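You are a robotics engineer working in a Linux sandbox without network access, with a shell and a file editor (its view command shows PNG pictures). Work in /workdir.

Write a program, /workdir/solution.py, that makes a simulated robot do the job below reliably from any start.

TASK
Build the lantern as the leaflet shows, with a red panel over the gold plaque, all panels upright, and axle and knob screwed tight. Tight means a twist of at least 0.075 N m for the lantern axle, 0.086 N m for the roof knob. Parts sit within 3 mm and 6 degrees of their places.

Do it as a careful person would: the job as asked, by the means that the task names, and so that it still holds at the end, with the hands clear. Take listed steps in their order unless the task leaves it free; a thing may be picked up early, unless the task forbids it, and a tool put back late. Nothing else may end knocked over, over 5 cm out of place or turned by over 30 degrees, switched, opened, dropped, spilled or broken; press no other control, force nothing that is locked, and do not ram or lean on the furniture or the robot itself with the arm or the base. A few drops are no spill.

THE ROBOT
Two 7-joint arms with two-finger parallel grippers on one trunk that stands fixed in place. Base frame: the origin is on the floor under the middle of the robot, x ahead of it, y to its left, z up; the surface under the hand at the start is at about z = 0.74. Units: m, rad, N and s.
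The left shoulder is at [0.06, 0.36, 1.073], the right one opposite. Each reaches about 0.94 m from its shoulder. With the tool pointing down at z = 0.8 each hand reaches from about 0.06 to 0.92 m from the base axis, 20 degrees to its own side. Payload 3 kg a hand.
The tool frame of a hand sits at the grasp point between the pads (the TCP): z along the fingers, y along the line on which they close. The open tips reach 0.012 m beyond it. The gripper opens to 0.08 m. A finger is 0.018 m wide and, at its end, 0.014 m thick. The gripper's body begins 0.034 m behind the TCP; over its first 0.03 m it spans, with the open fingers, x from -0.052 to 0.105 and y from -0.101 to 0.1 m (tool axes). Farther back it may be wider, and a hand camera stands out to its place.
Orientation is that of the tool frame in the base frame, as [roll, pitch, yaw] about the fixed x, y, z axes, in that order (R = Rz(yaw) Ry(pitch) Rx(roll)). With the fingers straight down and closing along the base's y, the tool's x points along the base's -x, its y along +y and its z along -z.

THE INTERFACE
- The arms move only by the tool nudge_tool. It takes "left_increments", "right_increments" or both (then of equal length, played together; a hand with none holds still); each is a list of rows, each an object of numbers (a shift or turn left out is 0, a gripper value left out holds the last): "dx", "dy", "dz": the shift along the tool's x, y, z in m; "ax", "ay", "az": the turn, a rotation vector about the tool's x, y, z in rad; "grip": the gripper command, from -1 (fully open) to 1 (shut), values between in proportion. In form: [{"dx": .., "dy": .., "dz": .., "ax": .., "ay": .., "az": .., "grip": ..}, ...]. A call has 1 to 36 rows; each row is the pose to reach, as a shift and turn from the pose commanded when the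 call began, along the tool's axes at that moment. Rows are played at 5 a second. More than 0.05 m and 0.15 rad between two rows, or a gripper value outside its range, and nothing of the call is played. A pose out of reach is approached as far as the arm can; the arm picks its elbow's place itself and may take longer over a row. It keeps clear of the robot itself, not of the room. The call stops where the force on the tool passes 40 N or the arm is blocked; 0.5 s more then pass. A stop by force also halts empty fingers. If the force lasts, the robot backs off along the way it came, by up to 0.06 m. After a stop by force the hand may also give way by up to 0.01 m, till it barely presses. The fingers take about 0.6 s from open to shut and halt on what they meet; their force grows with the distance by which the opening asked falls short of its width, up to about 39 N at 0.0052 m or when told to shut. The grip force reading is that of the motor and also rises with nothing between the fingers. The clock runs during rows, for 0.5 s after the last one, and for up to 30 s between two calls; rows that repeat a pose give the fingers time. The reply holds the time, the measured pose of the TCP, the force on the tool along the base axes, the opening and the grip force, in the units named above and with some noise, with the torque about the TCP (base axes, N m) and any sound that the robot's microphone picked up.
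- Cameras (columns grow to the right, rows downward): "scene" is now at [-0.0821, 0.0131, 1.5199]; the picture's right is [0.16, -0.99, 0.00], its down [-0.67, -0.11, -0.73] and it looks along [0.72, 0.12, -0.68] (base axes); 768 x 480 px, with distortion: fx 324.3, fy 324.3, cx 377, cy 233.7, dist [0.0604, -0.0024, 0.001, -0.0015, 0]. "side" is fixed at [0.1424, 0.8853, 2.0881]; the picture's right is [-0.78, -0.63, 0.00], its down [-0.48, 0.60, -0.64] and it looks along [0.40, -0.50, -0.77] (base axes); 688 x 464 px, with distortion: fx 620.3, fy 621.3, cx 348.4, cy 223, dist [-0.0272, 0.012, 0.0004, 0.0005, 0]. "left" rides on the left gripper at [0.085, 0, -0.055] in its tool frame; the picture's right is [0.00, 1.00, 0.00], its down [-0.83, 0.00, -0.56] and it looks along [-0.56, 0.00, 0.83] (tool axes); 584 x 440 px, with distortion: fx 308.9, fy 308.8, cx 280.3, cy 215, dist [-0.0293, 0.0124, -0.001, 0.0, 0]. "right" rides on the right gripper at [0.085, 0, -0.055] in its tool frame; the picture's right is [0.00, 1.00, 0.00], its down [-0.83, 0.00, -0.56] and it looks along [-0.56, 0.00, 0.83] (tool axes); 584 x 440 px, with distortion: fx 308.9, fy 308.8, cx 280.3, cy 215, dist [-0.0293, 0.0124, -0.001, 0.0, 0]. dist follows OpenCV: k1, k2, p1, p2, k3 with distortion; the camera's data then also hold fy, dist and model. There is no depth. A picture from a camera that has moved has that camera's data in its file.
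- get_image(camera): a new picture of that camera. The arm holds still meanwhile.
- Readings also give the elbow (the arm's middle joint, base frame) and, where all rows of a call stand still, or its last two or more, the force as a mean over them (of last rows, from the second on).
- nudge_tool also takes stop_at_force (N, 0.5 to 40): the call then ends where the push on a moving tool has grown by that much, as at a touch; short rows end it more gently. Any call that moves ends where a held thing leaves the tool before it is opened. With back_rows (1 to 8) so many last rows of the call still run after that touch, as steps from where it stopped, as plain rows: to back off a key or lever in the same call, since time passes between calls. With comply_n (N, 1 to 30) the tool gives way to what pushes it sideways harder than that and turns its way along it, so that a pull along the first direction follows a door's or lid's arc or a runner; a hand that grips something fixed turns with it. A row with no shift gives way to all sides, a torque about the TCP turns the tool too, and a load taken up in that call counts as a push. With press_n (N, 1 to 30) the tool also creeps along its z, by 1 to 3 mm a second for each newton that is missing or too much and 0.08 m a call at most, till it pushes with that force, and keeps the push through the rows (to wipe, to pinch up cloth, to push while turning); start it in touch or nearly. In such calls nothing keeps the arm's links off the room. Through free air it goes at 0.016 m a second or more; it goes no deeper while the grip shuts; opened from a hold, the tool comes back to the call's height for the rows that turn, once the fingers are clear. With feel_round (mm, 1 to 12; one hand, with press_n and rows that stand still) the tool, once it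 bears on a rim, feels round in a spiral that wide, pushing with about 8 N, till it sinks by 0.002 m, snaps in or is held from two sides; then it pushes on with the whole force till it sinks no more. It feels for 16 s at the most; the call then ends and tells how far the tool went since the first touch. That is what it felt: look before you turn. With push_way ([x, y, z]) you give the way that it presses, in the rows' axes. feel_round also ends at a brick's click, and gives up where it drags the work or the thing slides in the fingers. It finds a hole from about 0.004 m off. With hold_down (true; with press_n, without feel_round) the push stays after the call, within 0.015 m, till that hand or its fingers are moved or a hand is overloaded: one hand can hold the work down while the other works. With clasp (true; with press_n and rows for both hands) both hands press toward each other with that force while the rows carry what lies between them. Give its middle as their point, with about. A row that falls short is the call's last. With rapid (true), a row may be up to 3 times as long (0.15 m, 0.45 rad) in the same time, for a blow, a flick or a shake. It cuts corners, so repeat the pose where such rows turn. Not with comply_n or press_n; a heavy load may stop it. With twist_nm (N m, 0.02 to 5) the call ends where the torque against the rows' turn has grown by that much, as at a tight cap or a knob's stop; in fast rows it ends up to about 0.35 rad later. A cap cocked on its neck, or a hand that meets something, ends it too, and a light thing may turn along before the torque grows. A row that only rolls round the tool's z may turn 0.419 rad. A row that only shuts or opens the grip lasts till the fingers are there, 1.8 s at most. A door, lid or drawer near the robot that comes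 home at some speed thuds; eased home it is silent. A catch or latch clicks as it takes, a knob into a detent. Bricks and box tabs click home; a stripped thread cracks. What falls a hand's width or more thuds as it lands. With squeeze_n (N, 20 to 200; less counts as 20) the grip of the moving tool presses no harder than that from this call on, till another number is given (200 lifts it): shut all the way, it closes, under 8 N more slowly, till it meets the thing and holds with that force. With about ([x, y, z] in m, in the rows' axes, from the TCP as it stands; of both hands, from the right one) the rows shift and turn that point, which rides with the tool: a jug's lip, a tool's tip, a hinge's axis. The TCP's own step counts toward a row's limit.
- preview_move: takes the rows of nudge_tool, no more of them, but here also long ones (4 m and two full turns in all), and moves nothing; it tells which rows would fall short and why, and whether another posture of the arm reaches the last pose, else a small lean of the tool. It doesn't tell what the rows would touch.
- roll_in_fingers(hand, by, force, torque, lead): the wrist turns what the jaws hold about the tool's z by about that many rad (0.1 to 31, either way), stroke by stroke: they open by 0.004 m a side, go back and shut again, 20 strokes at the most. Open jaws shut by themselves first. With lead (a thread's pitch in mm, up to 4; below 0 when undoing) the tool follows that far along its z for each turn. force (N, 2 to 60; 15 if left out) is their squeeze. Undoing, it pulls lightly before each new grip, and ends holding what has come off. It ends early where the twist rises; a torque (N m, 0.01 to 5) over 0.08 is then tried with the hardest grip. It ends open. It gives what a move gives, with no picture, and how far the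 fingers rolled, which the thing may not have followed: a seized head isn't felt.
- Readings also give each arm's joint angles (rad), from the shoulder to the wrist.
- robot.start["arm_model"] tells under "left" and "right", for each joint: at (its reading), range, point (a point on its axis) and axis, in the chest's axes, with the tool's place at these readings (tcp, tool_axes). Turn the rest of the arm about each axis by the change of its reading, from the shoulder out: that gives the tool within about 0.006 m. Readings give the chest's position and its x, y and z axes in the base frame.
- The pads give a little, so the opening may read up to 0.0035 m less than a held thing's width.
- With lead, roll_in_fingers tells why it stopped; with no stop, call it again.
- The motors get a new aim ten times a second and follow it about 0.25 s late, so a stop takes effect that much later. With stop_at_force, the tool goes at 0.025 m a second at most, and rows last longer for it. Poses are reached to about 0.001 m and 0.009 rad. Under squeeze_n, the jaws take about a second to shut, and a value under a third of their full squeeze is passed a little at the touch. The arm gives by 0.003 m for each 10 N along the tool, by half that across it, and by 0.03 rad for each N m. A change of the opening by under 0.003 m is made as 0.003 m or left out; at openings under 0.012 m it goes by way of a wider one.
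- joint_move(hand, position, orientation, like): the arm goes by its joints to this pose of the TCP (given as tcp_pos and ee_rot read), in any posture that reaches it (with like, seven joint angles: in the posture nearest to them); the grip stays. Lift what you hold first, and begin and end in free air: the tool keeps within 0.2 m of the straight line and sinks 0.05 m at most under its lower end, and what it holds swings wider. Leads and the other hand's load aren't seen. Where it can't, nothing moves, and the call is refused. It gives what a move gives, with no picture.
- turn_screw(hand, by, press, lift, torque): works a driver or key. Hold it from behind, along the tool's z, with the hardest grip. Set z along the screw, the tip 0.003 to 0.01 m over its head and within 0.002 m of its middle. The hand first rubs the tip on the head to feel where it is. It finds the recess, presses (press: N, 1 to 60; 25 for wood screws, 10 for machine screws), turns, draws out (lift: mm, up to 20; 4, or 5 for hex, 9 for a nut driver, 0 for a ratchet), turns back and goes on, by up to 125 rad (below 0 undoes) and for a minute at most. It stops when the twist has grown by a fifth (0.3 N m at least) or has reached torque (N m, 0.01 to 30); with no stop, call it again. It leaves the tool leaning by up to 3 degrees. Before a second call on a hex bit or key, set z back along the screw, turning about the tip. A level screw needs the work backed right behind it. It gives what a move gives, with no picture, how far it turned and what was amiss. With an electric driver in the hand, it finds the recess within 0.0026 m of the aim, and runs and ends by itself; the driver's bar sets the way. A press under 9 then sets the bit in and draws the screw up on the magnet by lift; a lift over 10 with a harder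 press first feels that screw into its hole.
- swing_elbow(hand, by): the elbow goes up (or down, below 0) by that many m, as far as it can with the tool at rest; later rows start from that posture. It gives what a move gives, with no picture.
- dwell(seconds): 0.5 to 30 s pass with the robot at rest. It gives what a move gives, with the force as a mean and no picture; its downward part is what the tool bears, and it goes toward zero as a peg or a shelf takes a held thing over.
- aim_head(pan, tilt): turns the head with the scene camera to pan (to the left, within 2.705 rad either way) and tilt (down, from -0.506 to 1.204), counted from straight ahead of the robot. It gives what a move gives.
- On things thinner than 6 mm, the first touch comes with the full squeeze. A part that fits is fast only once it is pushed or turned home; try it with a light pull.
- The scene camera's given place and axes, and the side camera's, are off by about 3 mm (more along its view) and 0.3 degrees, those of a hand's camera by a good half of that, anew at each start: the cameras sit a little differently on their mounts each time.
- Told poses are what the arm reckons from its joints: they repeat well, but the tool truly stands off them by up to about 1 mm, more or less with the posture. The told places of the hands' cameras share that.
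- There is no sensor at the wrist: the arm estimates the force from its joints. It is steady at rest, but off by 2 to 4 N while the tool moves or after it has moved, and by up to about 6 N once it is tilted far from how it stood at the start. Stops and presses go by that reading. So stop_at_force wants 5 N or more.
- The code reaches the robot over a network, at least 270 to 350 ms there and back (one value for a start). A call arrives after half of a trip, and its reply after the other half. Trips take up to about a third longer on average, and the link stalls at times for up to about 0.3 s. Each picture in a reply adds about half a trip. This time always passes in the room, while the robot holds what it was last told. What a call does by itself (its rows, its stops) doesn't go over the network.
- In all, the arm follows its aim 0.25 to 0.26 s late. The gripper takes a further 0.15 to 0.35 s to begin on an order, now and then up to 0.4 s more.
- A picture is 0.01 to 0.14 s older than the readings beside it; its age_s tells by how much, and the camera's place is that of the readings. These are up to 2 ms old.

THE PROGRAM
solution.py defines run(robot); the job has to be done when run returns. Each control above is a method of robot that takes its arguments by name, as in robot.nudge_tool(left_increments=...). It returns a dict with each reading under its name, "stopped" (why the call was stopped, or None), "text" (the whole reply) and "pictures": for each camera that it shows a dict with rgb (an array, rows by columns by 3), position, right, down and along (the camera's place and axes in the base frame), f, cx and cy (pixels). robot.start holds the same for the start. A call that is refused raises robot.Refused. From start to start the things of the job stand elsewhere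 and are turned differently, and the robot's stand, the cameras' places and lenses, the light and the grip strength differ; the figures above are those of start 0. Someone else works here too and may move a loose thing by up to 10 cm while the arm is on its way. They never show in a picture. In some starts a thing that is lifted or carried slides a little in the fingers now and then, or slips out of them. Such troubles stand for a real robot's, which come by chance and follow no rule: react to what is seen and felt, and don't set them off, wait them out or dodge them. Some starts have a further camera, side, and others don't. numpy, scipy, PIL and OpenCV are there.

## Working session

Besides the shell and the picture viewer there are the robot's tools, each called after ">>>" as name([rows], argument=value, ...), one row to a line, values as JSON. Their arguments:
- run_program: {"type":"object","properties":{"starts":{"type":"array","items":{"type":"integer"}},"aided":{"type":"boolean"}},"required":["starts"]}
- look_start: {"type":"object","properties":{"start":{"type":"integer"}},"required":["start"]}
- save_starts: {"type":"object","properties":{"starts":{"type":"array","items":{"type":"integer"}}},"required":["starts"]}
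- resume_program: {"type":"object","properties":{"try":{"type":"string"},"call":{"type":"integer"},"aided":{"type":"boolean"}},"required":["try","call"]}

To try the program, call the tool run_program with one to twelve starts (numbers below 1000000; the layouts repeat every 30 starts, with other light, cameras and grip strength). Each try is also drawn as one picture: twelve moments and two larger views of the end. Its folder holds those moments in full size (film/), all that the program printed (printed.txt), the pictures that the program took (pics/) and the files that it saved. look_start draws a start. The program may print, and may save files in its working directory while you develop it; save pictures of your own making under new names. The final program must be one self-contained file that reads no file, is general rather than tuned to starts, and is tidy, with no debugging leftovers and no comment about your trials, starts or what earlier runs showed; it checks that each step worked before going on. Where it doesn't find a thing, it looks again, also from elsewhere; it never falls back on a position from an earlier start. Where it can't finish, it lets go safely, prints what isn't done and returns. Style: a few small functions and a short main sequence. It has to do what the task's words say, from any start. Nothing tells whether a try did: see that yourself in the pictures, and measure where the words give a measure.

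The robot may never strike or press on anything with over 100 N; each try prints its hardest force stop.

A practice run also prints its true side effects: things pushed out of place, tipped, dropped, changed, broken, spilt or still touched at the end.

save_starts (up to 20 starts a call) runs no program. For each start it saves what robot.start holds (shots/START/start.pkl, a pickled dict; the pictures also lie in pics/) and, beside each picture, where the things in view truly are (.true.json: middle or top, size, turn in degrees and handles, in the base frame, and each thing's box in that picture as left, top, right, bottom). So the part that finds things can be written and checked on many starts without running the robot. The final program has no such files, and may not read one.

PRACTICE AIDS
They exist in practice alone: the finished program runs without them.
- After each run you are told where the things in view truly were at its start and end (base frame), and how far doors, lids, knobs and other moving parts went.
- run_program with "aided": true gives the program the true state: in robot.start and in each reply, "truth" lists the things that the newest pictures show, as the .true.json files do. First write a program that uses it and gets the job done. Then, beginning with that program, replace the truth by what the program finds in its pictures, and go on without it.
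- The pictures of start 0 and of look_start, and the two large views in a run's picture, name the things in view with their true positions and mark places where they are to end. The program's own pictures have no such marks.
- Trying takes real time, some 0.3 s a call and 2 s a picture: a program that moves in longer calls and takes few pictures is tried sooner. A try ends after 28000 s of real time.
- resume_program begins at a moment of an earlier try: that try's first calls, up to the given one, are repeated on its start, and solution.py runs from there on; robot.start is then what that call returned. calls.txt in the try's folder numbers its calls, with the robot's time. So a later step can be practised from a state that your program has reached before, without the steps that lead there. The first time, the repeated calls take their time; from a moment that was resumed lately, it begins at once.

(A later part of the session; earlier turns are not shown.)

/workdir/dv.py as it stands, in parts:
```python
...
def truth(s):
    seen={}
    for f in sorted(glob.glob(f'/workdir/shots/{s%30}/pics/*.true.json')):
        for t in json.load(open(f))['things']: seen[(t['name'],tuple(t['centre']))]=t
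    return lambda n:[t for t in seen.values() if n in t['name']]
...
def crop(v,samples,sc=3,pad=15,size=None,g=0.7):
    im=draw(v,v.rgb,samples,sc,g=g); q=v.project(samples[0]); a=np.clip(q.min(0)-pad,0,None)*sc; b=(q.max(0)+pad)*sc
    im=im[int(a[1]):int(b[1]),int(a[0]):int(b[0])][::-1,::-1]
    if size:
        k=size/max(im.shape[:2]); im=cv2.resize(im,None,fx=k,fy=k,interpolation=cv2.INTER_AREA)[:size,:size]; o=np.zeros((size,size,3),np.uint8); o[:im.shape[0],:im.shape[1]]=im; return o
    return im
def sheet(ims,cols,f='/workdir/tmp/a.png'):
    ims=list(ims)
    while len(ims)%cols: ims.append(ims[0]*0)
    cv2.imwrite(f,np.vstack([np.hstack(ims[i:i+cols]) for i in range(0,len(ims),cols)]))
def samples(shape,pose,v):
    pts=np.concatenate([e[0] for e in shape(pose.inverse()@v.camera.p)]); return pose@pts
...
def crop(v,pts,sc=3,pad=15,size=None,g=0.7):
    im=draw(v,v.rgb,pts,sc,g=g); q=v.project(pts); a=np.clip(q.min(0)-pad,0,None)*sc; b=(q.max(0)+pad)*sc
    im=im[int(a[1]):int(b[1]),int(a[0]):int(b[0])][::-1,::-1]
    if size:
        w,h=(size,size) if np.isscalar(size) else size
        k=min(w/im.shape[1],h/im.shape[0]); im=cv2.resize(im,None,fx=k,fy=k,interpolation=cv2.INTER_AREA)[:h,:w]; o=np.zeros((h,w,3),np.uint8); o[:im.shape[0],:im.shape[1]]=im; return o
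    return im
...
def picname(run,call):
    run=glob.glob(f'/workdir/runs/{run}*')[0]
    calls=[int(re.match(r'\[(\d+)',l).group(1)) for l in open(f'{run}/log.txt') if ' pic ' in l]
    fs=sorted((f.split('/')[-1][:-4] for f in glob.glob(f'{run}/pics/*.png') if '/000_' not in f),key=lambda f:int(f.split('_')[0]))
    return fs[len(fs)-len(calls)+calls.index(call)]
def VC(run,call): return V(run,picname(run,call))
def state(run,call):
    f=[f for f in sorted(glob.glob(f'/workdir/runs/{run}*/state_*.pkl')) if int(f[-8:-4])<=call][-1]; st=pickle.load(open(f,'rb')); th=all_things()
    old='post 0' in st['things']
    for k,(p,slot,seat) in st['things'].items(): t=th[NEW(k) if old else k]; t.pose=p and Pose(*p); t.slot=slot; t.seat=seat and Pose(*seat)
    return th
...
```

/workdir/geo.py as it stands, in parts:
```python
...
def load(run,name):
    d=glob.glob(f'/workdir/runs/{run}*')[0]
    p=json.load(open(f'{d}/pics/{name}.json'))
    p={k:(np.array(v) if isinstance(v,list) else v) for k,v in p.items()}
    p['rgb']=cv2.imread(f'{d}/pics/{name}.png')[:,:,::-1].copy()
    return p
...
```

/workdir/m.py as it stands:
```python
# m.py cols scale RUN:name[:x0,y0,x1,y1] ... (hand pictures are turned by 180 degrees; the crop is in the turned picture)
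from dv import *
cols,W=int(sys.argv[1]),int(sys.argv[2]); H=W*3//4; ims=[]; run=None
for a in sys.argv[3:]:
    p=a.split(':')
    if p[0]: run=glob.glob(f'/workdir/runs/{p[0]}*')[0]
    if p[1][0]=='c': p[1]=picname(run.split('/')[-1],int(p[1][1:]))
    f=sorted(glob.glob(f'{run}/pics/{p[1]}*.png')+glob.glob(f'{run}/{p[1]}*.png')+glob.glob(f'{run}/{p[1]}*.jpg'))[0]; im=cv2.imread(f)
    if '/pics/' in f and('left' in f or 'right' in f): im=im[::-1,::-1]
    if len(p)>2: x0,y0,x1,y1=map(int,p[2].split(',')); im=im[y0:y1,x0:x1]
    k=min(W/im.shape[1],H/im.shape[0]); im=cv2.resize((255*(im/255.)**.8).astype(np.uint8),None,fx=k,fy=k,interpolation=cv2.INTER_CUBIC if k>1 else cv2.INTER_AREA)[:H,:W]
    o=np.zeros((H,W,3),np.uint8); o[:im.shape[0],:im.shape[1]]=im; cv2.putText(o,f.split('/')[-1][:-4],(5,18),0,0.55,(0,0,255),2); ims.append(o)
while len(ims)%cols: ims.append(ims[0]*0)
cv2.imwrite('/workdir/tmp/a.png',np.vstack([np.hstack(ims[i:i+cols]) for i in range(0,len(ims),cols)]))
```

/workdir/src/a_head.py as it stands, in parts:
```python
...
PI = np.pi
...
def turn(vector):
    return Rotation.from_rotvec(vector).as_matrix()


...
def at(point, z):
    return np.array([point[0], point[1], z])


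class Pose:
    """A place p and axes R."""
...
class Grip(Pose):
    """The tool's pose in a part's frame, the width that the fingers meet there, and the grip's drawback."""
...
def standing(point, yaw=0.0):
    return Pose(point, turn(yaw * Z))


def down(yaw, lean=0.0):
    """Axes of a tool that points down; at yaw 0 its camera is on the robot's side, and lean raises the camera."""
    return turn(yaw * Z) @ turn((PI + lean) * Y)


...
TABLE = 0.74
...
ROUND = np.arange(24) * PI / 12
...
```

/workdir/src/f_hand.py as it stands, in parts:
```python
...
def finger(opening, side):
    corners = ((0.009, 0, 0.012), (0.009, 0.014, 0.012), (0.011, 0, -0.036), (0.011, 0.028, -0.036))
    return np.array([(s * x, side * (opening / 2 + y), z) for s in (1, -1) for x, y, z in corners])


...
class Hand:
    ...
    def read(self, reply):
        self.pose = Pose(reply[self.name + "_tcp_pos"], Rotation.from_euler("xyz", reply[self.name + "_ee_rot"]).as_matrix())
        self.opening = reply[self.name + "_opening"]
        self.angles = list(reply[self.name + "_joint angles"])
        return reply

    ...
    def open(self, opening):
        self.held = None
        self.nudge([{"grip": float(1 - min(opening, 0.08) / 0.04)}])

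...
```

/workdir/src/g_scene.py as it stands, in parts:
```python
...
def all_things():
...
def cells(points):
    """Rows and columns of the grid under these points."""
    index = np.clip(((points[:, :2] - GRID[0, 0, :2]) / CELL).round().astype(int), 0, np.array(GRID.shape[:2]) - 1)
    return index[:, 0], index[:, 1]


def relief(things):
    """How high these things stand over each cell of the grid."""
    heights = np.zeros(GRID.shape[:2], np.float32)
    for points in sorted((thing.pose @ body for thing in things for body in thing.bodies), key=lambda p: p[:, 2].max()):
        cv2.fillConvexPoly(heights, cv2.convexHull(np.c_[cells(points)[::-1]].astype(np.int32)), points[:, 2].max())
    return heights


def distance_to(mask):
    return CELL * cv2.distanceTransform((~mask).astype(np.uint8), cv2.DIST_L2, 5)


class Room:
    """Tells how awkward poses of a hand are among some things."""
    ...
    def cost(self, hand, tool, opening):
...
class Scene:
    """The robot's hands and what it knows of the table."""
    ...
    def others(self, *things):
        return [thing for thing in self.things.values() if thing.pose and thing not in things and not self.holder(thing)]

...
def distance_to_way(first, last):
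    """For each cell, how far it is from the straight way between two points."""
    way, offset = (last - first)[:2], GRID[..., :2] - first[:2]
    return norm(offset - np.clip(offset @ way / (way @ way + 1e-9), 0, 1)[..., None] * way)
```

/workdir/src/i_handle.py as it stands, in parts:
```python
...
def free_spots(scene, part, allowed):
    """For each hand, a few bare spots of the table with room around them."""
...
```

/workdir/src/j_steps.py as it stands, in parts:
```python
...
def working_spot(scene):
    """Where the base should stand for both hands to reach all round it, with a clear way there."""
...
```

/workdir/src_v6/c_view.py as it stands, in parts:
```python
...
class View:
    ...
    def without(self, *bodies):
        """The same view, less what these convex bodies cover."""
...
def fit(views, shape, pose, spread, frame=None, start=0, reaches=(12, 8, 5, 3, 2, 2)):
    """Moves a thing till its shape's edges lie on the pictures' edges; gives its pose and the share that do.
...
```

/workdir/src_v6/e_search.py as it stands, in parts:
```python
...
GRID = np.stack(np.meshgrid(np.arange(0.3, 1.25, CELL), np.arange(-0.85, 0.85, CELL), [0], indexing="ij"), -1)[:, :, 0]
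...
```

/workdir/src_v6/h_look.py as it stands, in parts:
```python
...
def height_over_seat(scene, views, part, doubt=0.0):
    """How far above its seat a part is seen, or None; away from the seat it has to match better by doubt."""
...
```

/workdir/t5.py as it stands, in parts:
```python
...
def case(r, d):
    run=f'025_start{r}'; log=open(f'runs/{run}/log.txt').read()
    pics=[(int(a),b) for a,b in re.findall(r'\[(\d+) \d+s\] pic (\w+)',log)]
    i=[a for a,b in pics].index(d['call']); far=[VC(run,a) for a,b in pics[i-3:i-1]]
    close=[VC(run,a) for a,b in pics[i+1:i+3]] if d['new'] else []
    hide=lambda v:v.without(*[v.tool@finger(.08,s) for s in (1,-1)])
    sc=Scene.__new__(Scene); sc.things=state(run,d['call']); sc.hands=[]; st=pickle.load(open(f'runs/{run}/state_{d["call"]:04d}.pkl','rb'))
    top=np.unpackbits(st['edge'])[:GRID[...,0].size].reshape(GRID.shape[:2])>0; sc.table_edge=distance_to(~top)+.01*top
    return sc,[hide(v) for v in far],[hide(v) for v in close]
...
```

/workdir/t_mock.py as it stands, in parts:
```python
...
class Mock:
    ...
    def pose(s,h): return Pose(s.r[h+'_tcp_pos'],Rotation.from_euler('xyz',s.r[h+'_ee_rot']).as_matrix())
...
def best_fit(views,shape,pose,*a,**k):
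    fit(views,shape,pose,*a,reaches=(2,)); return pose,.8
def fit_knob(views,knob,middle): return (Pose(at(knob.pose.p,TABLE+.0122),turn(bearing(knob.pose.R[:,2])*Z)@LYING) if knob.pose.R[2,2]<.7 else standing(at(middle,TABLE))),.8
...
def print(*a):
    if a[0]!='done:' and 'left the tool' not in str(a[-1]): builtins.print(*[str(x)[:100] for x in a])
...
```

View /workdir/tmp/a.png

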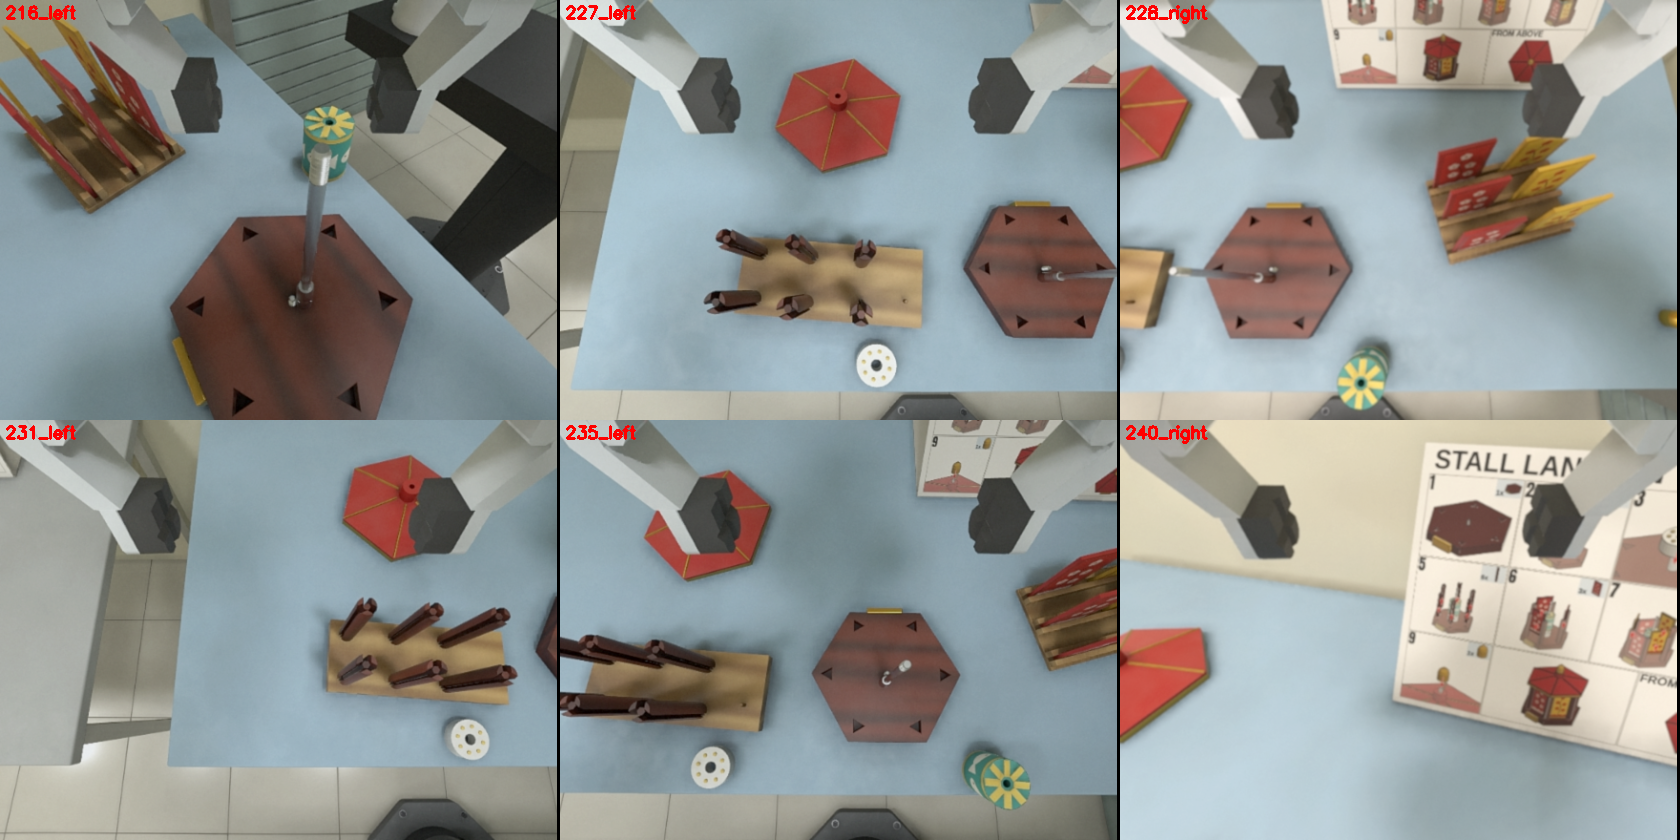

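```bash
cd /workdir && grep -h "fit_any_way \[" runs/02[5-8]*/log.txt | awk '{print $NF}' | tr '\n' ' '; echo; python - <<'E'
from dv import *
for n in range(0,30,3):
    t=truth(n)('leaflet') or truth(n)('card') 
    if t: print(n,{k:v for k,v in t[0].items() if k in('name','centre','size','yaw','turn','yaw_deg')})
print(set(t['name'] for t in truth(0)('')))
E
grep -h "search \['leaflet" runs/028_start102/log.txt | head -5; cat t_plan.py | head -40; cat geo.py | head -30
```

```text
0.75 0.85 0.62 0.83 0.9 0.58 0.65 0.72 0.7 0.78 0.58 0.55 0.55 0.17 0.62 0.51 0.13 0.6 0.59 0.55 0.42 0.39 0.4 0.42 0.41 0.41 0.68 0.71 0.71 0.66 0.61 0.44 
{'ring lamp', 'red silk panel', 'carp drum', 'lantern base', 'lantern roof', 'grooved post', 'yellow silk panel'}
[5 4s]   search ['leaflet'] [1.    0.026 0.74 ] yaw -0.44 score 0.80
[37 68s]   search ['leaflet'] [ 0.94  -0.286  0.74 ] yaw 0.00 score 0.90
[78 175s]   search ['leaflet'] [ 0.936 -0.302  0.74 ] yaw 0.00 score 0.90
[132 304s]   search ['leaflet'] [ 0.94  -0.286  0.74 ] yaw 0.00 score 0.90
[162 394s]   search ['leaflet'] [0.984 0.026 0.74 ] yaw -0.35 score 0.80
exec(open('t_search.py').read().split("if __name__")[0])
class Fake:
    def __init__(s,n): s.start=pickle.load(open(f'shots/{n}/start.pkl','rb'))
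def setup(n):
    sc=Scene(Fake(n)); ch=Map(views_start(n)); find_table(sc,ch); T=truth(n); th=sc.things
    tp=lambda t:standing(at(t['centre'],TABLE),np.radians(t['yaw']))
    b=tp(T('base')[0]); sc.put(sc.base,Pose(b@(0,.004,0),b.R)); th['roof'].pose=tp(T('lantern roof')[0])
    y=np.radians(T('post')[0]['yaw']); sc.put(th['block'],standing(at(np.mean([t['centre'] for t in T('post')],0)-.0325*heading(y+PI/2),TABLE),y))
    sc.put(th['comb'],standing(at(np.mean([t['centre'] for t in T('silk')],0),TABLE),np.radians(T('silk')[0]['yaw'])))
    for k in('drum','leaflet','lamp','knob'):
        allowed=(sc.table_edge>0)&(relief(sc.others())==0)
        if k in('drum','lamp') and T(k): th[k].pose=tp(T(k)[0]); continue
        P,score=ch.search(*LOOKS[k][:2],allowed); th[k].pose=P
        if score<LOOKS[k][2]: print(n,'weak',k,round(score,2),P.p)
    th['knob'].pose=Pose(th['knob'].pose.p+.0122*Z,turn(n*Z)@LYING)
    return sc
def P(sc,part,places,grips=None):
    try: h,g,p=sc.plan(part,places,grips)
    except Trouble: return f' {part.name}:FAIL',None
    r=Room(sc.others(part)); w=part.width+.018; c=max(r.cost(h,part.pose@g,w),r.cost(h,p@g,w)); lean=np.arccos(-(part.pose@g).R[2,2].clip(-1,1))
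    return (f' {part.name}:{h.name[0]}{c:.0f}'+(f'/{lean:.1f}' if lean>.05 else '') if c>LIM or lean>.05 else ''),p
LIM=4
ims=[]
for n in (map(int,sys.argv[1:]) if sys.argv[1:] else range(30)):
    t=time.time(); sc=setup(n); th=sc.things; here=sc.base.pose.p; goal=working_spot(sc); line=f'{n} move {norm((goal-here)[:2]):.2f} reach {max(norm((goal-h.shoulder)[:2]) for h in sc.hands):.3f}'
    def pic():
        im=np.dstack([(sc.table_edge>0)*90+sc.bare*60]*3).astype(np.uint8); h=relief(sc.others()); im[h>0]=np.c_[(h[h>0]-.74)*1200,255-(h[h>0]-.74)*1200,0*h[h>0]+80].clip(0,255); return im
    im0=pic()
    if norm((goal-here)[:2])>.015:
        off=distance_to_way(here,goal)
        for k in('drum','lamp','knob'):
            part=th[k]
            if off[cells(part.pose.p[None])]<.155:
                l,p=P(sc,part,same_way_up(part,free_spots(sc,part,off>.19)),top_grips(part)); line+=' park '+k[0]+l
                if p: part.pose=p
        sc.put(sc.base,Pose(goal,sc.base.pose.R))
    im=pic(); im[im0[...,2]==80]//=2; im[(im0[...,2]==80)]+=np.uint8([0,0,120]); ims.append(cv2.putText(im[20:200,30:-30][::-1,::-1].copy(),str(n),(3,18),0,.6,(255,255,255),2))
    def do(part,seats,final=None):
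        global line
        l,p=P(sc,part,[sc.base.pose@s for s in seats]); line+=l; seat=sc.base.pose.inverse()@p if p else seats[0]
import json,cv2,numpy as np,glob
np.set_printoptions(precision=4,suppress=True)
def load(run,name):
    d=glob.glob(f'/workdir/runs/{run}*')[0]
    p=json.load(open(f'{d}/pics/{name}.json'))
    p={k:(np.array(v) if isinstance(v,list) else v) for k,v in p.items()}
    p['rgb']=cv2.imread(f'{d}/pics/{name}.png')[:,:,::-1].copy()
    return p
def ray(p,u,v):
    K=np.array([[p['f'],0,p['cx']],[0,p['fy'],p['cy']],[0,0,1]])
    x,y=cv2.undistortPoints(np.array([[[u,v]]],float),K,p['dist'])[0,0]
    r=p['along']+p['right']*x+p['down']*y; return p['position'],r/np.linalg.norm(r)
def onz(p,u,v,z):
    o,r=ray(p,u,v); return o+r*(z-o[2])/r[2]
def tri(rs):
    A=sum(np.eye(3)-np.outer(r,r) for o,r in rs); b=sum((np.eye(3)-np.outer(r,r))@o for o,r in rs); return np.linalg.solve(A,b)
def proj(p,X):
    X=np.asarray(X,float); c=(X-p['position'])@np.array([p['right'],p['down'],p['along']]).T
    x,y=c[...,0]/c[...,2],c[...,1]/c[...,2]; k1,k2,p1,p2,k3=p['dist']; r=x*x+y*y; s=1+r*(k1+r*(k2+r*k3))
    return np.stack([p['f']*(x*s+2*p1*x*y+p2*(r+2*x*x))+p['cx'],p['fy']*(y*s+p1*(r+2*y*y)+2*p2*x*y)+p['cy']],-1)
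def rect(p,c,eu,ev,half,res,g=1.0,grid=0.005):
    """picture of the plane through c; eu to the right, ev up"""
    hu,hv=(half,half) if np.isscalar(half) else half
    u=np.arange(-hu,hu,res); v=np.arange(hv,-hv,-res)
    X=np.array(c)+u[None,:,None]*np.array(eu)+v[:,None,None]*np.array(ev)
    q=proj(p,X).astype(np.float32)
    im=cv2.remap(p['rgb'][:,:,::-1],q[...,0],q[...,1],cv2.INTER_CUBIC)
    im=(255*(im/255.)**g).astype(np.uint8)
    if grid:
        for a in np.arange(-int(hu/grid),int(hu/grid)+1):
```

```bash
cd /workdir && for r in runs/02[2-8]*; do [ -f $r/log.txt ] && echo $(basename $r) $(grep -h "search \['leaflet" $r/log.txt | sed 's/.*leaflet.\] //; s/0.74 *\]//; s/score//' | head -3 | tr -s ' ' | tr '\n' '|'); done; python m.py 3 560 028_start102:c3 :c4 :c5
```

```text
023_start36 [ 0.984 -0.234 yaw 0.00 0.79|[ 0.98 -0.254 yaw 0.09 0.81|[ 0.98 -0.254 yaw 0.09 0.81|
023_start42 [ 0.948 -0.29 yaw 0.09 0.80|[ 0.936 -0.298 yaw 0.00 0.80|
023_start48 [ 0.972 -0.254 yaw 0.09 0.84|[ 0.972 -0.254 yaw 0.09 0.84|[ 0.972 -0.254 yaw 0.09 0.84|
023_start49 [ 1. -0.31 yaw 0.09 0.85|[ 1. -0.31 yaw 0.09 0.85|[ 1. -0.31 yaw 0.09 0.84|
024_start37 [ 0.924 -0.27 yaw 0.09 0.87|[ 0.924 -0.27 yaw 0.09 0.87|[ 0.932 -0.274 yaw 0.17 0.87|
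024_start43 [ 0.96 -0.174 yaw -0.09 0.85|[ 0.956 -0.178 yaw -0.09 0.85|[ 0.94 -0.166 yaw 0.00 0.85|
024_start51 [ 0.908 -0.134 yaw 0.00 0.89|[ 0.908 -0.134 yaw 0.00 0.89|
024_start55 [ 0.924 -0.134 yaw 0.00 0.90|[ 0.924 -0.134 yaw 0.00 0.89|[ 0.924 -0.134 yaw 0.00 0.90|
025_start60 [ 1.044 -0.214 yaw 0.00 0.93|[ 1.044 -0.214 yaw 0.00 0.93|[ 1.044 -0.214 yaw 0.00 0.92|
025_start61 [ 0.852 -0.458 yaw 0.00 0.80|[ 0.848 -0.43 yaw -0.09 0.79|[ 0.852 -0.454 yaw 0.00 0.80|
025_start62 [ 0.936 -0.258 yaw 0.00 0.87|[ 0.94 -0.258 yaw 0.00 0.88|[ 0.94 -0.258 yaw 0.00 0.88|
025_start63 [ 0.88 -0.334 yaw -0.09 0.83|[ 0.88 -0.334 yaw -0.09 0.82|[ 0.88 -0.334 yaw -0.09 0.82|
025_start65 [ 0.868 -0.262 yaw 0.17 0.85|[ 0.868 -0.262 yaw 0.17 0.85|[ 0.868 -0.262 yaw 0.17 0.85|
025_start66 [ 0.976 -0.246 yaw 0.00 0.80|[ 0.976 -0.246 yaw 0.00 0.80|[ 0.98 -0.246 yaw 0.00 0.80|
025_start68 [ 1.008 -0.23 yaw -0.09 0.86|[ 0.996 -0.238 yaw 0.00 0.87|[ 0.996 -0.238 yaw 0.00 0.86|
025_start69 [ 0.932 -0.29 yaw 0.17 0.83|[ 0.932 -0.29 yaw 0.17 0.83|[ 0.932 -0.29 yaw 0.17 0.82|
026_start60
027_start70 [ 0.94 -0.134 yaw 0.00 0.86|[ 0.944 -0.11 yaw 0.00 0.88|[ 0.94 -0.11 yaw 0.00 0.87|
027_start71 [ 0.988 -0.282 yaw 0.09 0.87|[ 0.988 -0.282 yaw 0.09 0.88|[ 0.988 -0.282 yaw 0.09 0.90|
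027_start72 [1. 0.022 yaw -0.44 0.79|[0.984 0.022 yaw -0.35 0.79|[ 0.936 -0.302 yaw 0.00 0.89|
027_start73 [ 0.952 -0.182 yaw -0.09 0.85|[ 0.936 -0.142 yaw 0.00 0.88|[ 0.936 -0.138 yaw 0.00 0.89|
028_start102 [1. 0.026 yaw -0.44 0.80|[ 0.94 -0.286 yaw 0.00 0.90|[ 0.936 -0.302 yaw 0.00 0.90|
028_start76 [ 0.992 -0.194 yaw 0.00 0.90|[ 0.992 -0.194 yaw 0.00 0.90|[ 0.992 -0.194 yaw 0.00 0.90|
028_start79 [ 1.004 -0.318 yaw 0.09 0.86|[ 1. -0.314 yaw 0.09 0.88|[ 1.004 -0.318 yaw 0.09 0.89|
028_start90 [ 1.04 -0.226 yaw 0.00 0.90|[ 1.04 -0.226 yaw 0.00 0.91|[ 1.04 -0.226 yaw 0.00 0.91|
```

View /workdir/tmp/a.png

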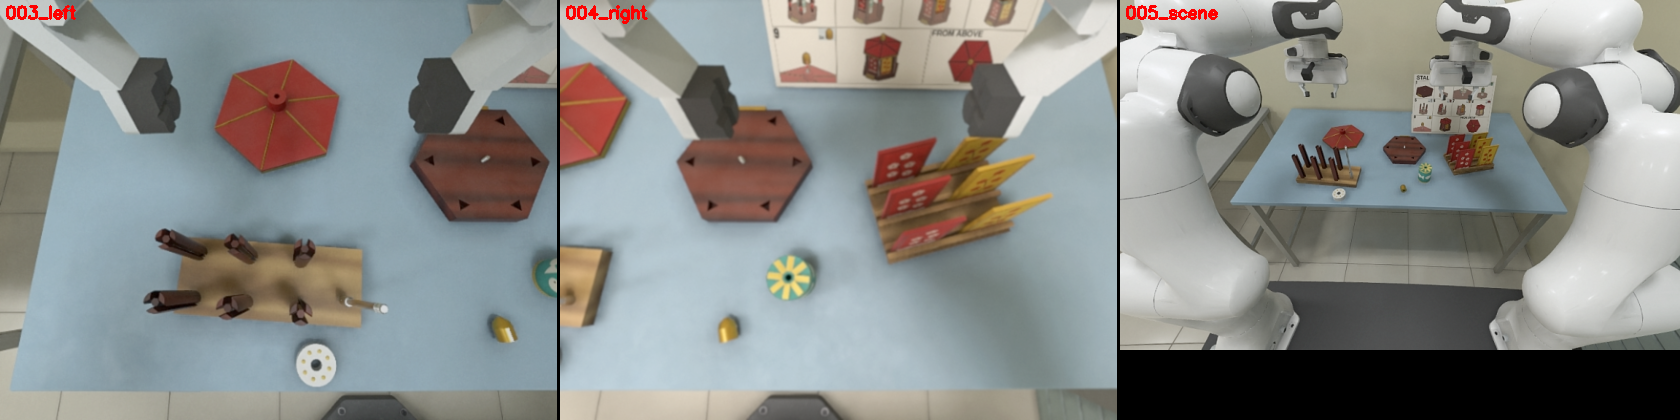

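```bash
cd /workdir && W=200 ./l 028_start79 5 219 "knob|plan|PRINT|> |located" | grep -v "fit st\|fit see\|fit fit_any" | head -90
```

```text
[5 5s] search [knob] [.592 .346 .74] yaw .00 score .94
[5 5s] knob [.5793 .3528 .7522] [.88 -.48 0] share .77
[5 5s] PRINT done: finding the parts
[5 5s] > lay_down left
[5 5s] > lay_down right
[5 5s] plan drum left [0 0 .06] .055 twists -.02 .04 stretch .596 .561 cost .1 .0 lean .00 [.632 .658 .74] .1s
[5 5s] > take drum left
[18 46s] plan lamp left [0 0 .0145] .054 twists .63 .55 stretch .566 .517 cost .2 .1 lean .00 [.628 .19 .74] .2s
[18 46s] > take lamp left
[28 66s] > lay_down left
[28 66s] > lay_down right
[30 72s] knob [.5799 .3519 .7522] [.87 -.49 0] share .76
[30 72s] > stand_up knob
[30 72s] > draw_free knob
[30 72s] > drag knob
[33 85s] > locate knob
[39 98s] > hunt knob
[39 98s] > fit_any_way knob
[39 98s] located [.5955 .3175 .7522] [-1 0 0] axis [.87 -.5 0]
[41 117s] knob [.581 .325 .7522] [.87 -.49 0] share .76
[41 117s] > stand_up knob
[41 117s] > draw_free knob
[41 117s] > drag knob
[44 129s] > locate knob
[51 150s] > hunt knob
[51 150s] > fit_any_way knob
[51 150s] located [.616 .3282 .7522] [1 0 0] axis [.95 -.32 0]
[54 175s] knob [.6008 .3331 .7522] [.94 -.35 0] share .76
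[54 175s] > stand_up knob
[54 175s] > draw_free knob
[54 175s] > drag knob
[56 185s] PRINT trouble: the left hand stopped in row 1 (left hand): the force on the tool passed its limit at 40 N (the readings are from after the stop); the commanded pose is now the measured one
[56 185s] > recover
[62 197s] > survey
[75 219s] > locate knob
[75 219s] > hunt knob
[83 254s] > hunt knob
[83 254s] > fit_any_way knob
[83 254s] located [.6158 .3281 .7522] [1 0 0] axis [.95 -.32 0]
[83 254s] > lay_down left
[83 254s] > lay_down right
[83 254s] > lay_down left
[83 254s] > lay_down right
[86 277s] knob [.601 .3329 .7522] [.94 -.35 0] share .76
[86 277s] > stand_up knob
[86 277s] > draw_free knob
[86 277s] > drag knob
[89 291s] > locate knob
[99 319s] > hunt knob
[99 319s] > fit_any_way knob
[99 319s] located [.602 .3495 .7522] [-1 0 0] axis [.94 -.34 0]
[102 344s] knob [.5864 .3541 .7522] [.94 -.33 0] share .77
[102 344s] > stand_up knob
[102 344s] plan knob left [-.004 0 .013] .025 twists -.32 1.51 stretch .464 .690 cost 3.9 1.8 lean .00 [.808 .538 .7522] .0s
[102 344s] > take knob left
[116 380s] knob [.8096 .5351 .7522] [-.2 .98 0] share .77
[116 380s] > stand_up knob
[116 380s] plan knob left [-.004 0 .013] .025 twists -1.61 -2.35 stretch .707 .694 cost 2.8 3.5 lean .54 [.656 -.238 .7425] .0s
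[116 380s] > take knob left
[132 431s] knob [.6645 -.223 .7522] [-.54 -.84 0] share .37
[132 431s] PRINT trouble: the knob isnt seen where it was
[132 431s] > recover
[138 444s] > survey
[151 467s] > locate knob
[151 467s] > hunt knob
[159 498s] > hunt knob
[159 498s] > fit_any_way knob
[159 498s] located [.6518 -.241 .7565] [0 0 1] axis [0 0 1]
[159 498s] > lay_down left
[159 498s] > lay_down right
[159 498s] > lay_down left
[159 498s] > lay_down right
[162 521s] knob [.6521 -.2401 .74] [0 0 1] share .67
[162 521s] > drag base
[165 536s] PRINT trouble: the left hand stopped in row 1 (left hand): the force on the tool passed its limit at 40 N (the readings are from after the stop); the commanded pose is now the measured one
[165 536s] > recover
[171 549s] > survey
[176 556s] > lay_down left
[176 556s] > lay_down right
[176 556s] > lay_down left
[176 556s] > lay_down right
[179 570s] knob [.6522 -.2399 .74] [0 0 1] share .75
[179 570s] > drag base
[186 592s] PRINT trouble: the left hand stopped in row 3 (left hand): the force on the tool passed its limit at 40 N (the readings are from after the stop); the commanded pose is now the measured one
[186 592s] > recover
[192 604s] > lay_down left
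[193 606s] > lay_down right
[194 608s] > survey
[199 616s] > lay_down left
[199 616s] > lay_down right
```

```bash
cd /workdir && cat > hs.py <<'E'
# scene_at(run, call): a Scene with the state saved at or before this call
from dv import *
class Fake:
    def __init__(s,n=0): s.start=pickle.load(open(f'/workdir/shots/{n}/start.pkl','rb'))
def scene_at(run,call):
    f=[f for f in sorted(glob.glob(f'/workdir/runs/{run}*/state_*.pkl')) if int(f[-8:-4])<=call][-1]; st=pickle.load(open(f,'rb')); sc=Scene(Fake())
    for k,(p,slot,seat) in st['things'].items(): t=sc.things[k]; t.pose=p and Pose(*p); t.slot=slot; t.seat=seat and Pose(*seat); t.play,t.fallen=st['more'][k]
    if st['edge'] is not None:
        un=lambda b:np.unpackbits(b)[:GRID[...,0].size].reshape(GRID.shape[:2])>0
        top=un(st['edge']); sc.table_edge=distance_to(~top)+.01*top; sc.bare=un(st['bare'])
    sc.plaque_known=st['plaque']; return sc
def fingers(v,opening=.08): return v.without(*[v.tool@finger(opening,s) for s in(1,-1)])
def views_of(run,calls):
    out=[]
    for c in calls:
        v=VC(run,c); out.append(v if 'scene' in picname(run,c) else fingers(v))
    return out
def plan_pic(sc,part=None,marks=(),k=3):
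    im=np.dstack([(sc.table_edge>0)*90+sc.bare*60]*3).astype(np.uint8); h=relief(sc.others(part)); im[h>0]=np.c_[(h[h>0]-.74)*1200,255-(h[h>0]-.74)*1200,0*h[h>0]+80].clip(0,255)
    if part: im[relief([part])>0]=(0,0,255)
    for m in marks: im[cells(m[None])]=(255,255,255)
    return cv2.resize(im[20:200,30:-30][::-1,::-1].copy(),None,fx=k,fy=k,interpolation=0)
E
python - <<'E'
from hs import *
sc=scene_at('028_start79',5); th=sc.things; here=sc.base.pose.p; goal=working_spot(sc); off=distance_to_way(here,goal); print(here,goal)
th['drum'].pose=standing((.632,.658,.74)); th['lamp'].pose=standing((.628,.19,.74)); knob=th['knob']
spots=free_spots(sc,knob,off>.24); print(np.array(spots))
room=Room(sc.others(knob))
for h in sc.hands: print(h.name,[round(room.cost(h,knob.pose@g,g.opening),1) for g in knob.lying_grips])
grips = [Grip((-0.004, 0, 0.013), down(yaw, lean), knob.width) for yaw, lean in ((PI, 1.03), (0, -0.73))]
places = [standing(spot + 0.0025 * Z, yaw) @ Pose((0, 0, 0), turn(0.19 * Y)) for spot in spots for yaw in ROUND[::2]]
for h in sc.hands:
    for g in grips: print(h.name,round(room.cost(h,knob.pose@g,.043),1),[round(min(room.cost(h,p@g,.043) for p in places[12*i:12*i+12]),1) for i in range(len(spots))])
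cv2.imwrite('tmp/a.png',plan_pic(sc,knob,spots))
E
```

```text
[0.8634 0.0305 0.74  ] [0.66  0.002 0.74 ]
[[ 0.688  0.566  0.74 ]
 [ 0.76   0.602  0.74 ]
 [ 0.62   0.278  0.74 ]
 [ 0.62   0.522  0.74 ]
 [ 0.816  0.506  0.74 ]
 [ 0.828  0.406  0.74 ]
 [ 0.688 -0.458  0.74 ]
 [ 0.632 -0.354  0.74 ]
 [ 0.616 -0.274  0.74 ]
 [ 0.768 -0.474  0.74 ]
 [ 0.652 -0.53   0.74 ]
 [ 0.732 -0.546  0.74 ]]
left [inf, inf, inf, inf, np.float64(1.1), np.float64(1.3), inf, inf]
right [inf, inf, inf, inf, inf, inf, inf, inf]
left inf [inf, inf, np.float64(6.8), inf, inf, inf, inf, inf, np.float64(2.9), inf, inf, inf]
left inf [inf, np.float64(1.6), np.float64(1.5), np.float64(1.7), inf, inf, inf, inf, np.float64(2.5), inf, inf, inf]
right inf [inf, inf, np.float64(4.9), inf, inf, inf, np.float64(1.6), np.float64(1.8), np.float64(1.7), inf, np.float64(1.3), np.float64(1.7)]
right inf [inf, inf, np.float64(3.7), inf, inf, inf, np.float64(0.8), np.float64(0.8), np.float64(0.8), np.float64(0.9), np.float64(0.8), np.float64(0.8)]
```

View /workdir/tmp/a.png

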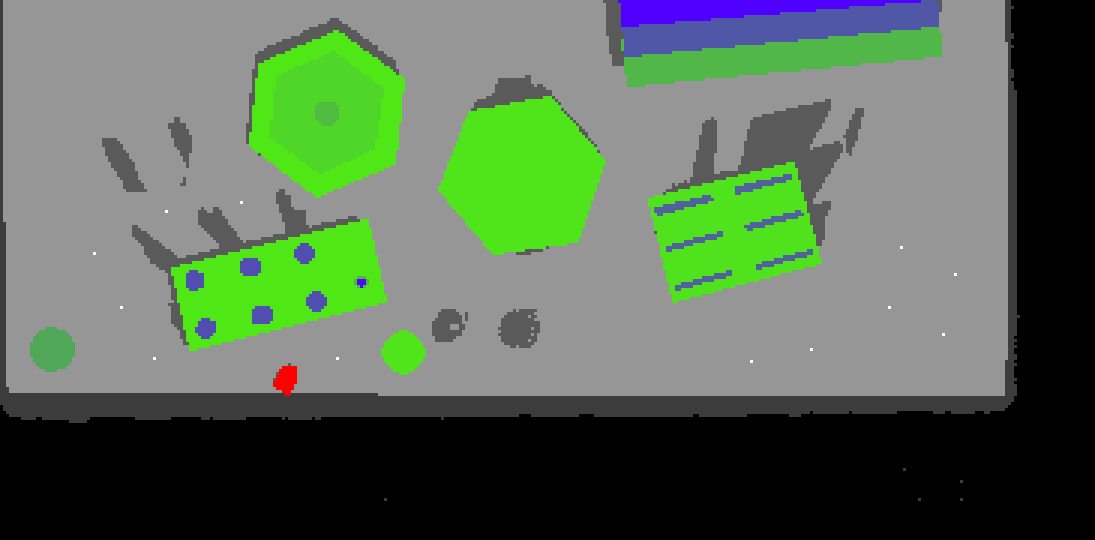

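```bash
cd /workdir && python - <<'E'
from hs import *
knob=all_things()['knob']; ims=[]
for run,c,m in (('028_start79',132,(.656,-.238,.754)),('028_start79',162,(.652,-.24,.754)),('028_start79',179,(.652,-.24,.754)),('028_start102',18,None),('028_start102',59,None),('028_start102',113,None)):
    v=VC(run,c)
    if m is None: m=v.camera.p+v.camera.R[:,2]*(v.camera.p[2]-.754)/-v.camera.R[2,2]
    m=np.array(m); P,s=fit_knob([v],knob,m); Ps,ss=fit([v],knob.shape,standing(at(m,TABLE)),(0.004,0.004,0,0,0,0.15))
    print(c,P.p,P.R[2,2].round(2),round(s,2),Ps.p,round(ss,2),'cam',v.camera.p,v.camera.R[:,2])
    ims.append(crop(v,samples(knob.shape,P,v),4,60,400))
sheet(ims,3)
E
```

```text
132 [ 0.6523 -0.2401  0.74  ] 1.0 0.7 [ 0.6523 -0.2401  0.74  ] 0.7 cam [ 0.6848 -0.2533  0.914 ] [-0.1729  0.0995 -0.9799]
162 [ 0.652  -0.2405  0.74  ] 1.0 0.78 [ 0.652  -0.2405  0.74  ] 0.78 cam [ 0.6772 -0.2559  0.9125] [-0.1697  0.0944 -0.9809]
179 [ 0.6521 -0.2403  0.74  ] 1.0 0.78 [ 0.6521 -0.2403  0.74  ] 0.78 cam [ 0.6777 -0.2545  0.9118] [-0.1682  0.0976 -0.9809]
18 [ 0.7884 -0.4594  0.74  ] 1.0 0.0 [ 0.7884 -0.4594  0.74  ] 0.0 cam [ 0.7881 -0.4284  0.9113] [ 0.0018 -0.1936 -0.9811]
59 [ 0.5628 -0.3687  0.74  ] 1.0 0.0 [ 0.5628 -0.3687  0.74  ] 0.0 cam [ 0.5272 -0.3684  0.9333] [ 0.1949 -0.002  -0.9808]
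113 [ 0.5641 -0.3887  0.74  ] 1.0 0.0 [ 0.5641 -0.3887  0.74  ] 0.0 cam [ 0.5289 -0.3883  0.9267] [ 0.1998 -0.0025 -0.9799]
```

View /workdir/tmp/a.png

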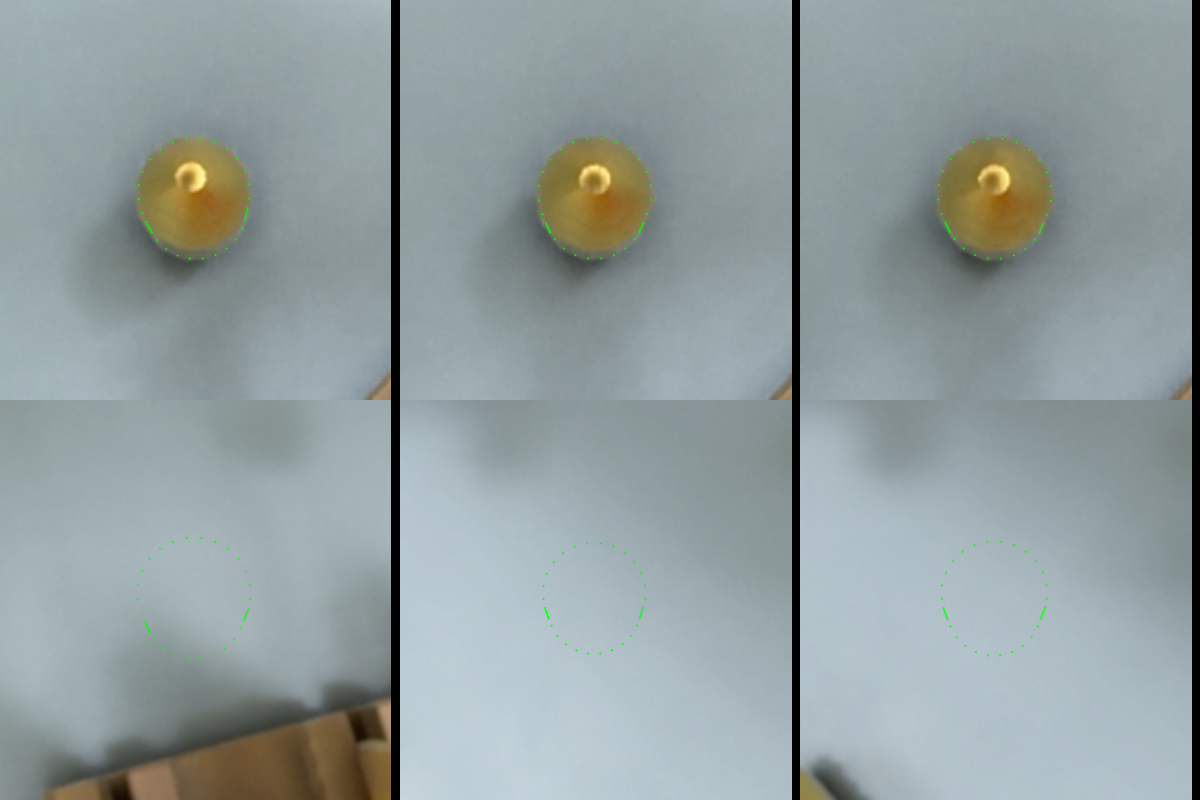

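```bash
cd /workdir && ./l 028_start76 286 292 | cut -c1-170; grep -h "height_over_seat panel_top" runs/028_start{76,79,90}/log.txt | awk '{c=$1; if(c!=p){printf "\n%s ",c}; p=c; printf "%s/%s ", $(NF-9), $NF}' | head -0; python - <<'E'
import re,glob
for r in ('028_start76','028_start79','028_start90'):
    d={}
    for l in open(f'/workdir/runs/{r}/log.txt'):
        m=re.match(r'\[(\d+) .*height_over_seat panel_top_shape \[(.*?)\] d \[(.*?)\].*share (\S+)',l)
        if m: d.setdefault(m[1],[]).append((round((float(m[2].split()[2])-.763)*1e3,1),float(m[4]),round(sum(float(x)**2 for x in m[3].split()[:2])**.5,1)))
    for k,v in d.items(): print(r[-2:],k,v)
E
```

```text
[286 735s] nudge r 2 {sf: 8} [.6413 .0733 .921] F [.1 .6 1.2] o .005 34.0 q [.2 .8 .6 1.4 -.5 1.1 1]
[287 737s] nudge r 1 [.6414 .0733 .9212] F [.2 .7 1.5] o .0211 .1 q [.2 .8 .6 1.4 -.5 1.1 1]
[288 738s] nudge r 2 [.642 .0728 .9906] F [-.5 -1.6 -.2] o .0211 .1 q [.2 .7 .6 1.3 -.4 1.2 .9]
[289 740s] nudge r 8 [.6407 .0733 .9747] F [-1.9 .3 .8] o .0502 .0 q [.1 .8 .7 1.4 -.5 1.2 .3]
[291 744s] nudge r 14 [.6401 .0732 .9747] F [.9 -.5 1.3] o .0502 .1 q [0 .9 .9 1.4 -.7 1.3 -1.2]
[292 744s] fit height_over_seat panel_top [.6408 .073 .763] d [0 .1 0] [0 0 10] share .59
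[292 744s] fit height_over_seat panel_top [.6405 .07 .7703] d [-.3 -3 -.7] [1 0 8] share .96
[292 744s] fit height_over_seat panel_top [.6403 .0684 .7745] d [-.4 -4.6 -4.5] [2 0 2] share .96
[292 744s] fit height_over_seat panel_top [.6404 .069 .7843] d [-.4 -4 -3.7] [2 0 2] share .50
[292 744s] fit height_over_seat panel_top [.6409 .0745 .7991] d [.1 1.5 2.1] [-1 0 9] share .19
[292 744s] PRINT trouble: the yellow panel 3 isnt seen in its place
[292 744s] > recover
76 211 [(-0.3, 0.91, 0.5), (6.6, 0.69, 0.6), (6.6, 0.69, 0.6), (22.7, 0.36, 3.4), (34.1, 0.29, 0.6)]
76 227 [(2.4, 0.97, 0.2), (4.5, 0.94, 0.5), (17.0, 0.38, 0.6), (24.3, 0.43, 1.7), (32.9, 0.28, 1.3)]
76 242 [(-1.9, 0.83, 0.4), (5.6, 0.62, 1.0), (5.6, 0.62, 1.0), (13.3, 0.55, 3.3), (33.6, 0.39, 2.8)]
76 260 [(-1.2, 0.93, 0.4), (7.1, 0.77, 0.0), (7.1, 0.76, 0.0), (18.2, 0.63, 1.1), (30.9, 0.48, 2.1)]
76 276 [(-1.0, 0.92, 1.4), (5.8, 0.74, 3.2), (11.8, 0.55, 0.1), (21.1, 0.41, 2.6), (31.7, 0.36, 5.5)]
76 292 [(0.0, 0.59, 0.1), (7.3, 0.96, 3.0), (11.5, 0.96, 4.6), (21.3, 0.5, 4.0), (36.1, 0.19, 1.5)]
79 382 [(1.5, 0.93, 0.4), (1.5, 0.93, 0.4), (13.5, 0.54, 0.5), (23.8, 0.37, 2.6), (32.0, 0.31, 1.7)]
79 399 [(2.5, 0.84, 0.4), (10.3, 0.84, 3.9), (10.3, 0.67, 0.8), (21.2, 0.52, 1.5), (35.2, 0.44, 2.6)]
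79 415 [(-1.7, 0.99, 1.4), (-1.9, 0.99, 1.5), (15.2, 0.74, 2.6), (22.1, 0.36, 4.3), (32.1, 0.23, 2.8)]
79 431 [(0.2, 1.0, 1.2), (0.6, 1.0, 1.0), (13.0, 0.58, 2.6), (23.4, 0.39, 1.3), (32.0, 0.28, 1.5)]
79 449 [(1.9, 0.95, 0.0), (1.9, 0.95, 0.0), (7.8, 0.7, 1.6), (14.0, 0.56, 1.5), (32.0, 0.26, 3.3)]
90 253 [(1.8, 0.79, 0.2), (1.9, 0.79, 0.2), (7.8, 0.58, 1.3), (13.9, 0.48, 1.7), (31.9, 0.21, 3.0)]
90 268 [(-0.6, 0.66, 0.4), (16.1, 0.61, 3.3), (16.6, 0.61, 3.5), (22.6, 0.39, 0.2), (34.4, 0.33, 2.8)]
90 286 [(1.2, 0.82, 0.8), (2.5, 0.82, 0.1), (10.4, 0.71, 0.1), (10.2, 0.7, 0.2), (33.7, 0.41, 0.6)]
90 302 [(3.3, 0.64, 0.1), (3.7, 0.74, 0.1), (12.5, 0.58, 0.1), (23.2, 0.59, 0.2), (29.7, 0.55, 0.1)]
90 318 [(1.2, 0.86, 0.5), (1.2, 0.86, 0.5), (13.4, 0.51, 1.0), (19.3, 0.35, 1.1), (27.4, 0.31, 3.8)]
90 336 [(-1.1, 0.99, 0.8), (-0.6, 0.99, 1.0), (12.9, 0.28, 2.7), (22.5, 0.17, 3.6), (30.3, 0.09, 4.8)]
```

```bash
cd /workdir && cp -r src src_v7 && python - <<'E'
import re,glob
for r in sorted(glob.glob('/workdir/runs/02[3-8]*/log.txt')):
    d={}
    for l in open(r):
        m=re.match(r'\[(\d+) .*height_over_seat (axle|knob)_shape \[(.*?)\] d \[(.*?)\].*share (\S+)',l)
        if m: d.setdefault((m[1],m[2]),[]).append((float(m[5]),round(sum(float(x)**2 for x in m[4].split()[:2])**.5,1),round((float(m[3].split()[2])-(.762 if m[2]=='axle' else .934))*1e3,1)))
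    if d: print(r.split('/')[-2],[(k[1][0],)+max(v) for k,v in d.items()])
E
```

```text
023_start36 [('a', 0.67, 0.3, 3.0), ('a', 0.71, 0.3, 16.3), ('a', 0.69, 0.6, 2.1), ('a', 0.69, 0.9, 7.6)]
023_start48 [('a', 0.71, 0.1, 3.0), ('a', 0.6, 1.3, 9.5), ('a', 0.64, 1.9, 4.5), ('a', 0.78, 0.7, -0.7)]
023_start49 [('a', 0.72, 0.3, 6.7), ('a', 0.78, 0.7, 0.1), ('a', 0.53, 1.6, 5.4), ('a', 0.61, 0.9, 15.4), ('a', 0.91, 0.7, 0.2), ('a', 0.55, 1.4, 14.7), ('a', 0.7, 0.4, 3.0), ('a', 0.67, 1.2, 12.4), ('a', 0.54, 1.6, 4.7)]
024_start37 [('a', 0.8, 2.8, 2.2), ('a', 0.74, 1.7, -0.5), ('a', 0.71, 1.9, -0.7), ('k', 0.66, 0.5, 6.9), ('k', 0.73, 0.7, 3.1), ('k', 0.57, 1.1, -0.2), ('k', 0.67, 1.5, -0.4)]
024_start51 [('a', 0.7, 2.3, 2.0), ('a', 0.68, 2.7, -0.5), ('a', 0.66, 3.4, -1.3)]
024_start55 [('a', 0.58, 1.6, 3.8), ('a', 0.59, 0.9, 0.7), ('a', 0.61, 2.1, 0.0)]
028_start102 [('a', 0.51, 4.3, 2.6)]
028_start76 [('a', 0.64, 2.0, 2.3), ('a', 0.67, 0.9, -0.8), ('a', 0.69, 4.4, -0.6)]
028_start79 [('a', 0.69, 1.3, 3.8), ('a', 0.71, 1.4, 0.8), ('a', 0.75, 2.1, 0.3)]
028_start90 [('a', 0.67, 1.1, 2.9), ('a', 0.69, 0.4, 0.4), ('a', 0.72, 3.4, -0.4)]
```

```bash
cd /workdir && python - <<'E'
from hs import *
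def first_views(run):
    L=open(glob.glob(f'/workdir/runs/{run}*/log.txt')[0]).read(); i=L.index('> screw axle'); return [int(x) for x in re.findall(r'\[(\d+) \d+s\] pic',L[i:])[:2]]
for run in ('028_start102','028_start76','028_start79','028_start90','024_start37','024_start51','024_start55'):
    cs=first_views(run)
    try: sc=scene_at(run,cs[0])
    except Exception: sc=Scene(Fake()); th=state(run,cs[0]); sc.base.pose=th['base'].pose
    vs=[fingers(VC(run,c),.05) for c in cs]; ax=sc.things['axle']; ax.seat=standing((0,0,.022))
    P,s=best_fit(vs,base_shape,sc.base.pose,(0.003, 0.003, 0.0005, 0.002, 0.002, 0.025)); sc.base.pose=standing(at(P@(0,0,.022),TABLE),P.yaw)
    h=height_over_seat(sc,vs,ax); W,s2=best_fit(vs,axle_shape,ax.pose,(.006,.006,.003,.01,.01,0))
    print(run,round(s,2),'h',h and round(h*1e3,1),'lat',(ax.pose.p-sc.base.pose.p)[:2]*1e3,'wide',(W.p-sc.base.pose.p)*1e3,round(s2,2))
E
```

```text
028_start102 0.9 h -2.3 lat [-3.5306 -0.8458] wide [-9.1241  4.5392 21.3921] 0.65
028_start76 0.91 h 1.9 lat [0.6251 0.1546] wide [-0.3693  0.45   23.8032] 0.66
028_start79 0.9 h 2.7 lat [-0.5201  0.124 ] wide [-0.7063 -0.232  24.8697] 0.67
028_start90 0.9 h 2.8 lat [-0.0828  0.3586] wide [-0.503   0.3971 24.7653] 0.68Traceback (most recent call last):
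  File "<stdin>", line 5, in <module>
  File "<stdin>", line 3, in first_views
ValueError: substring not found
```

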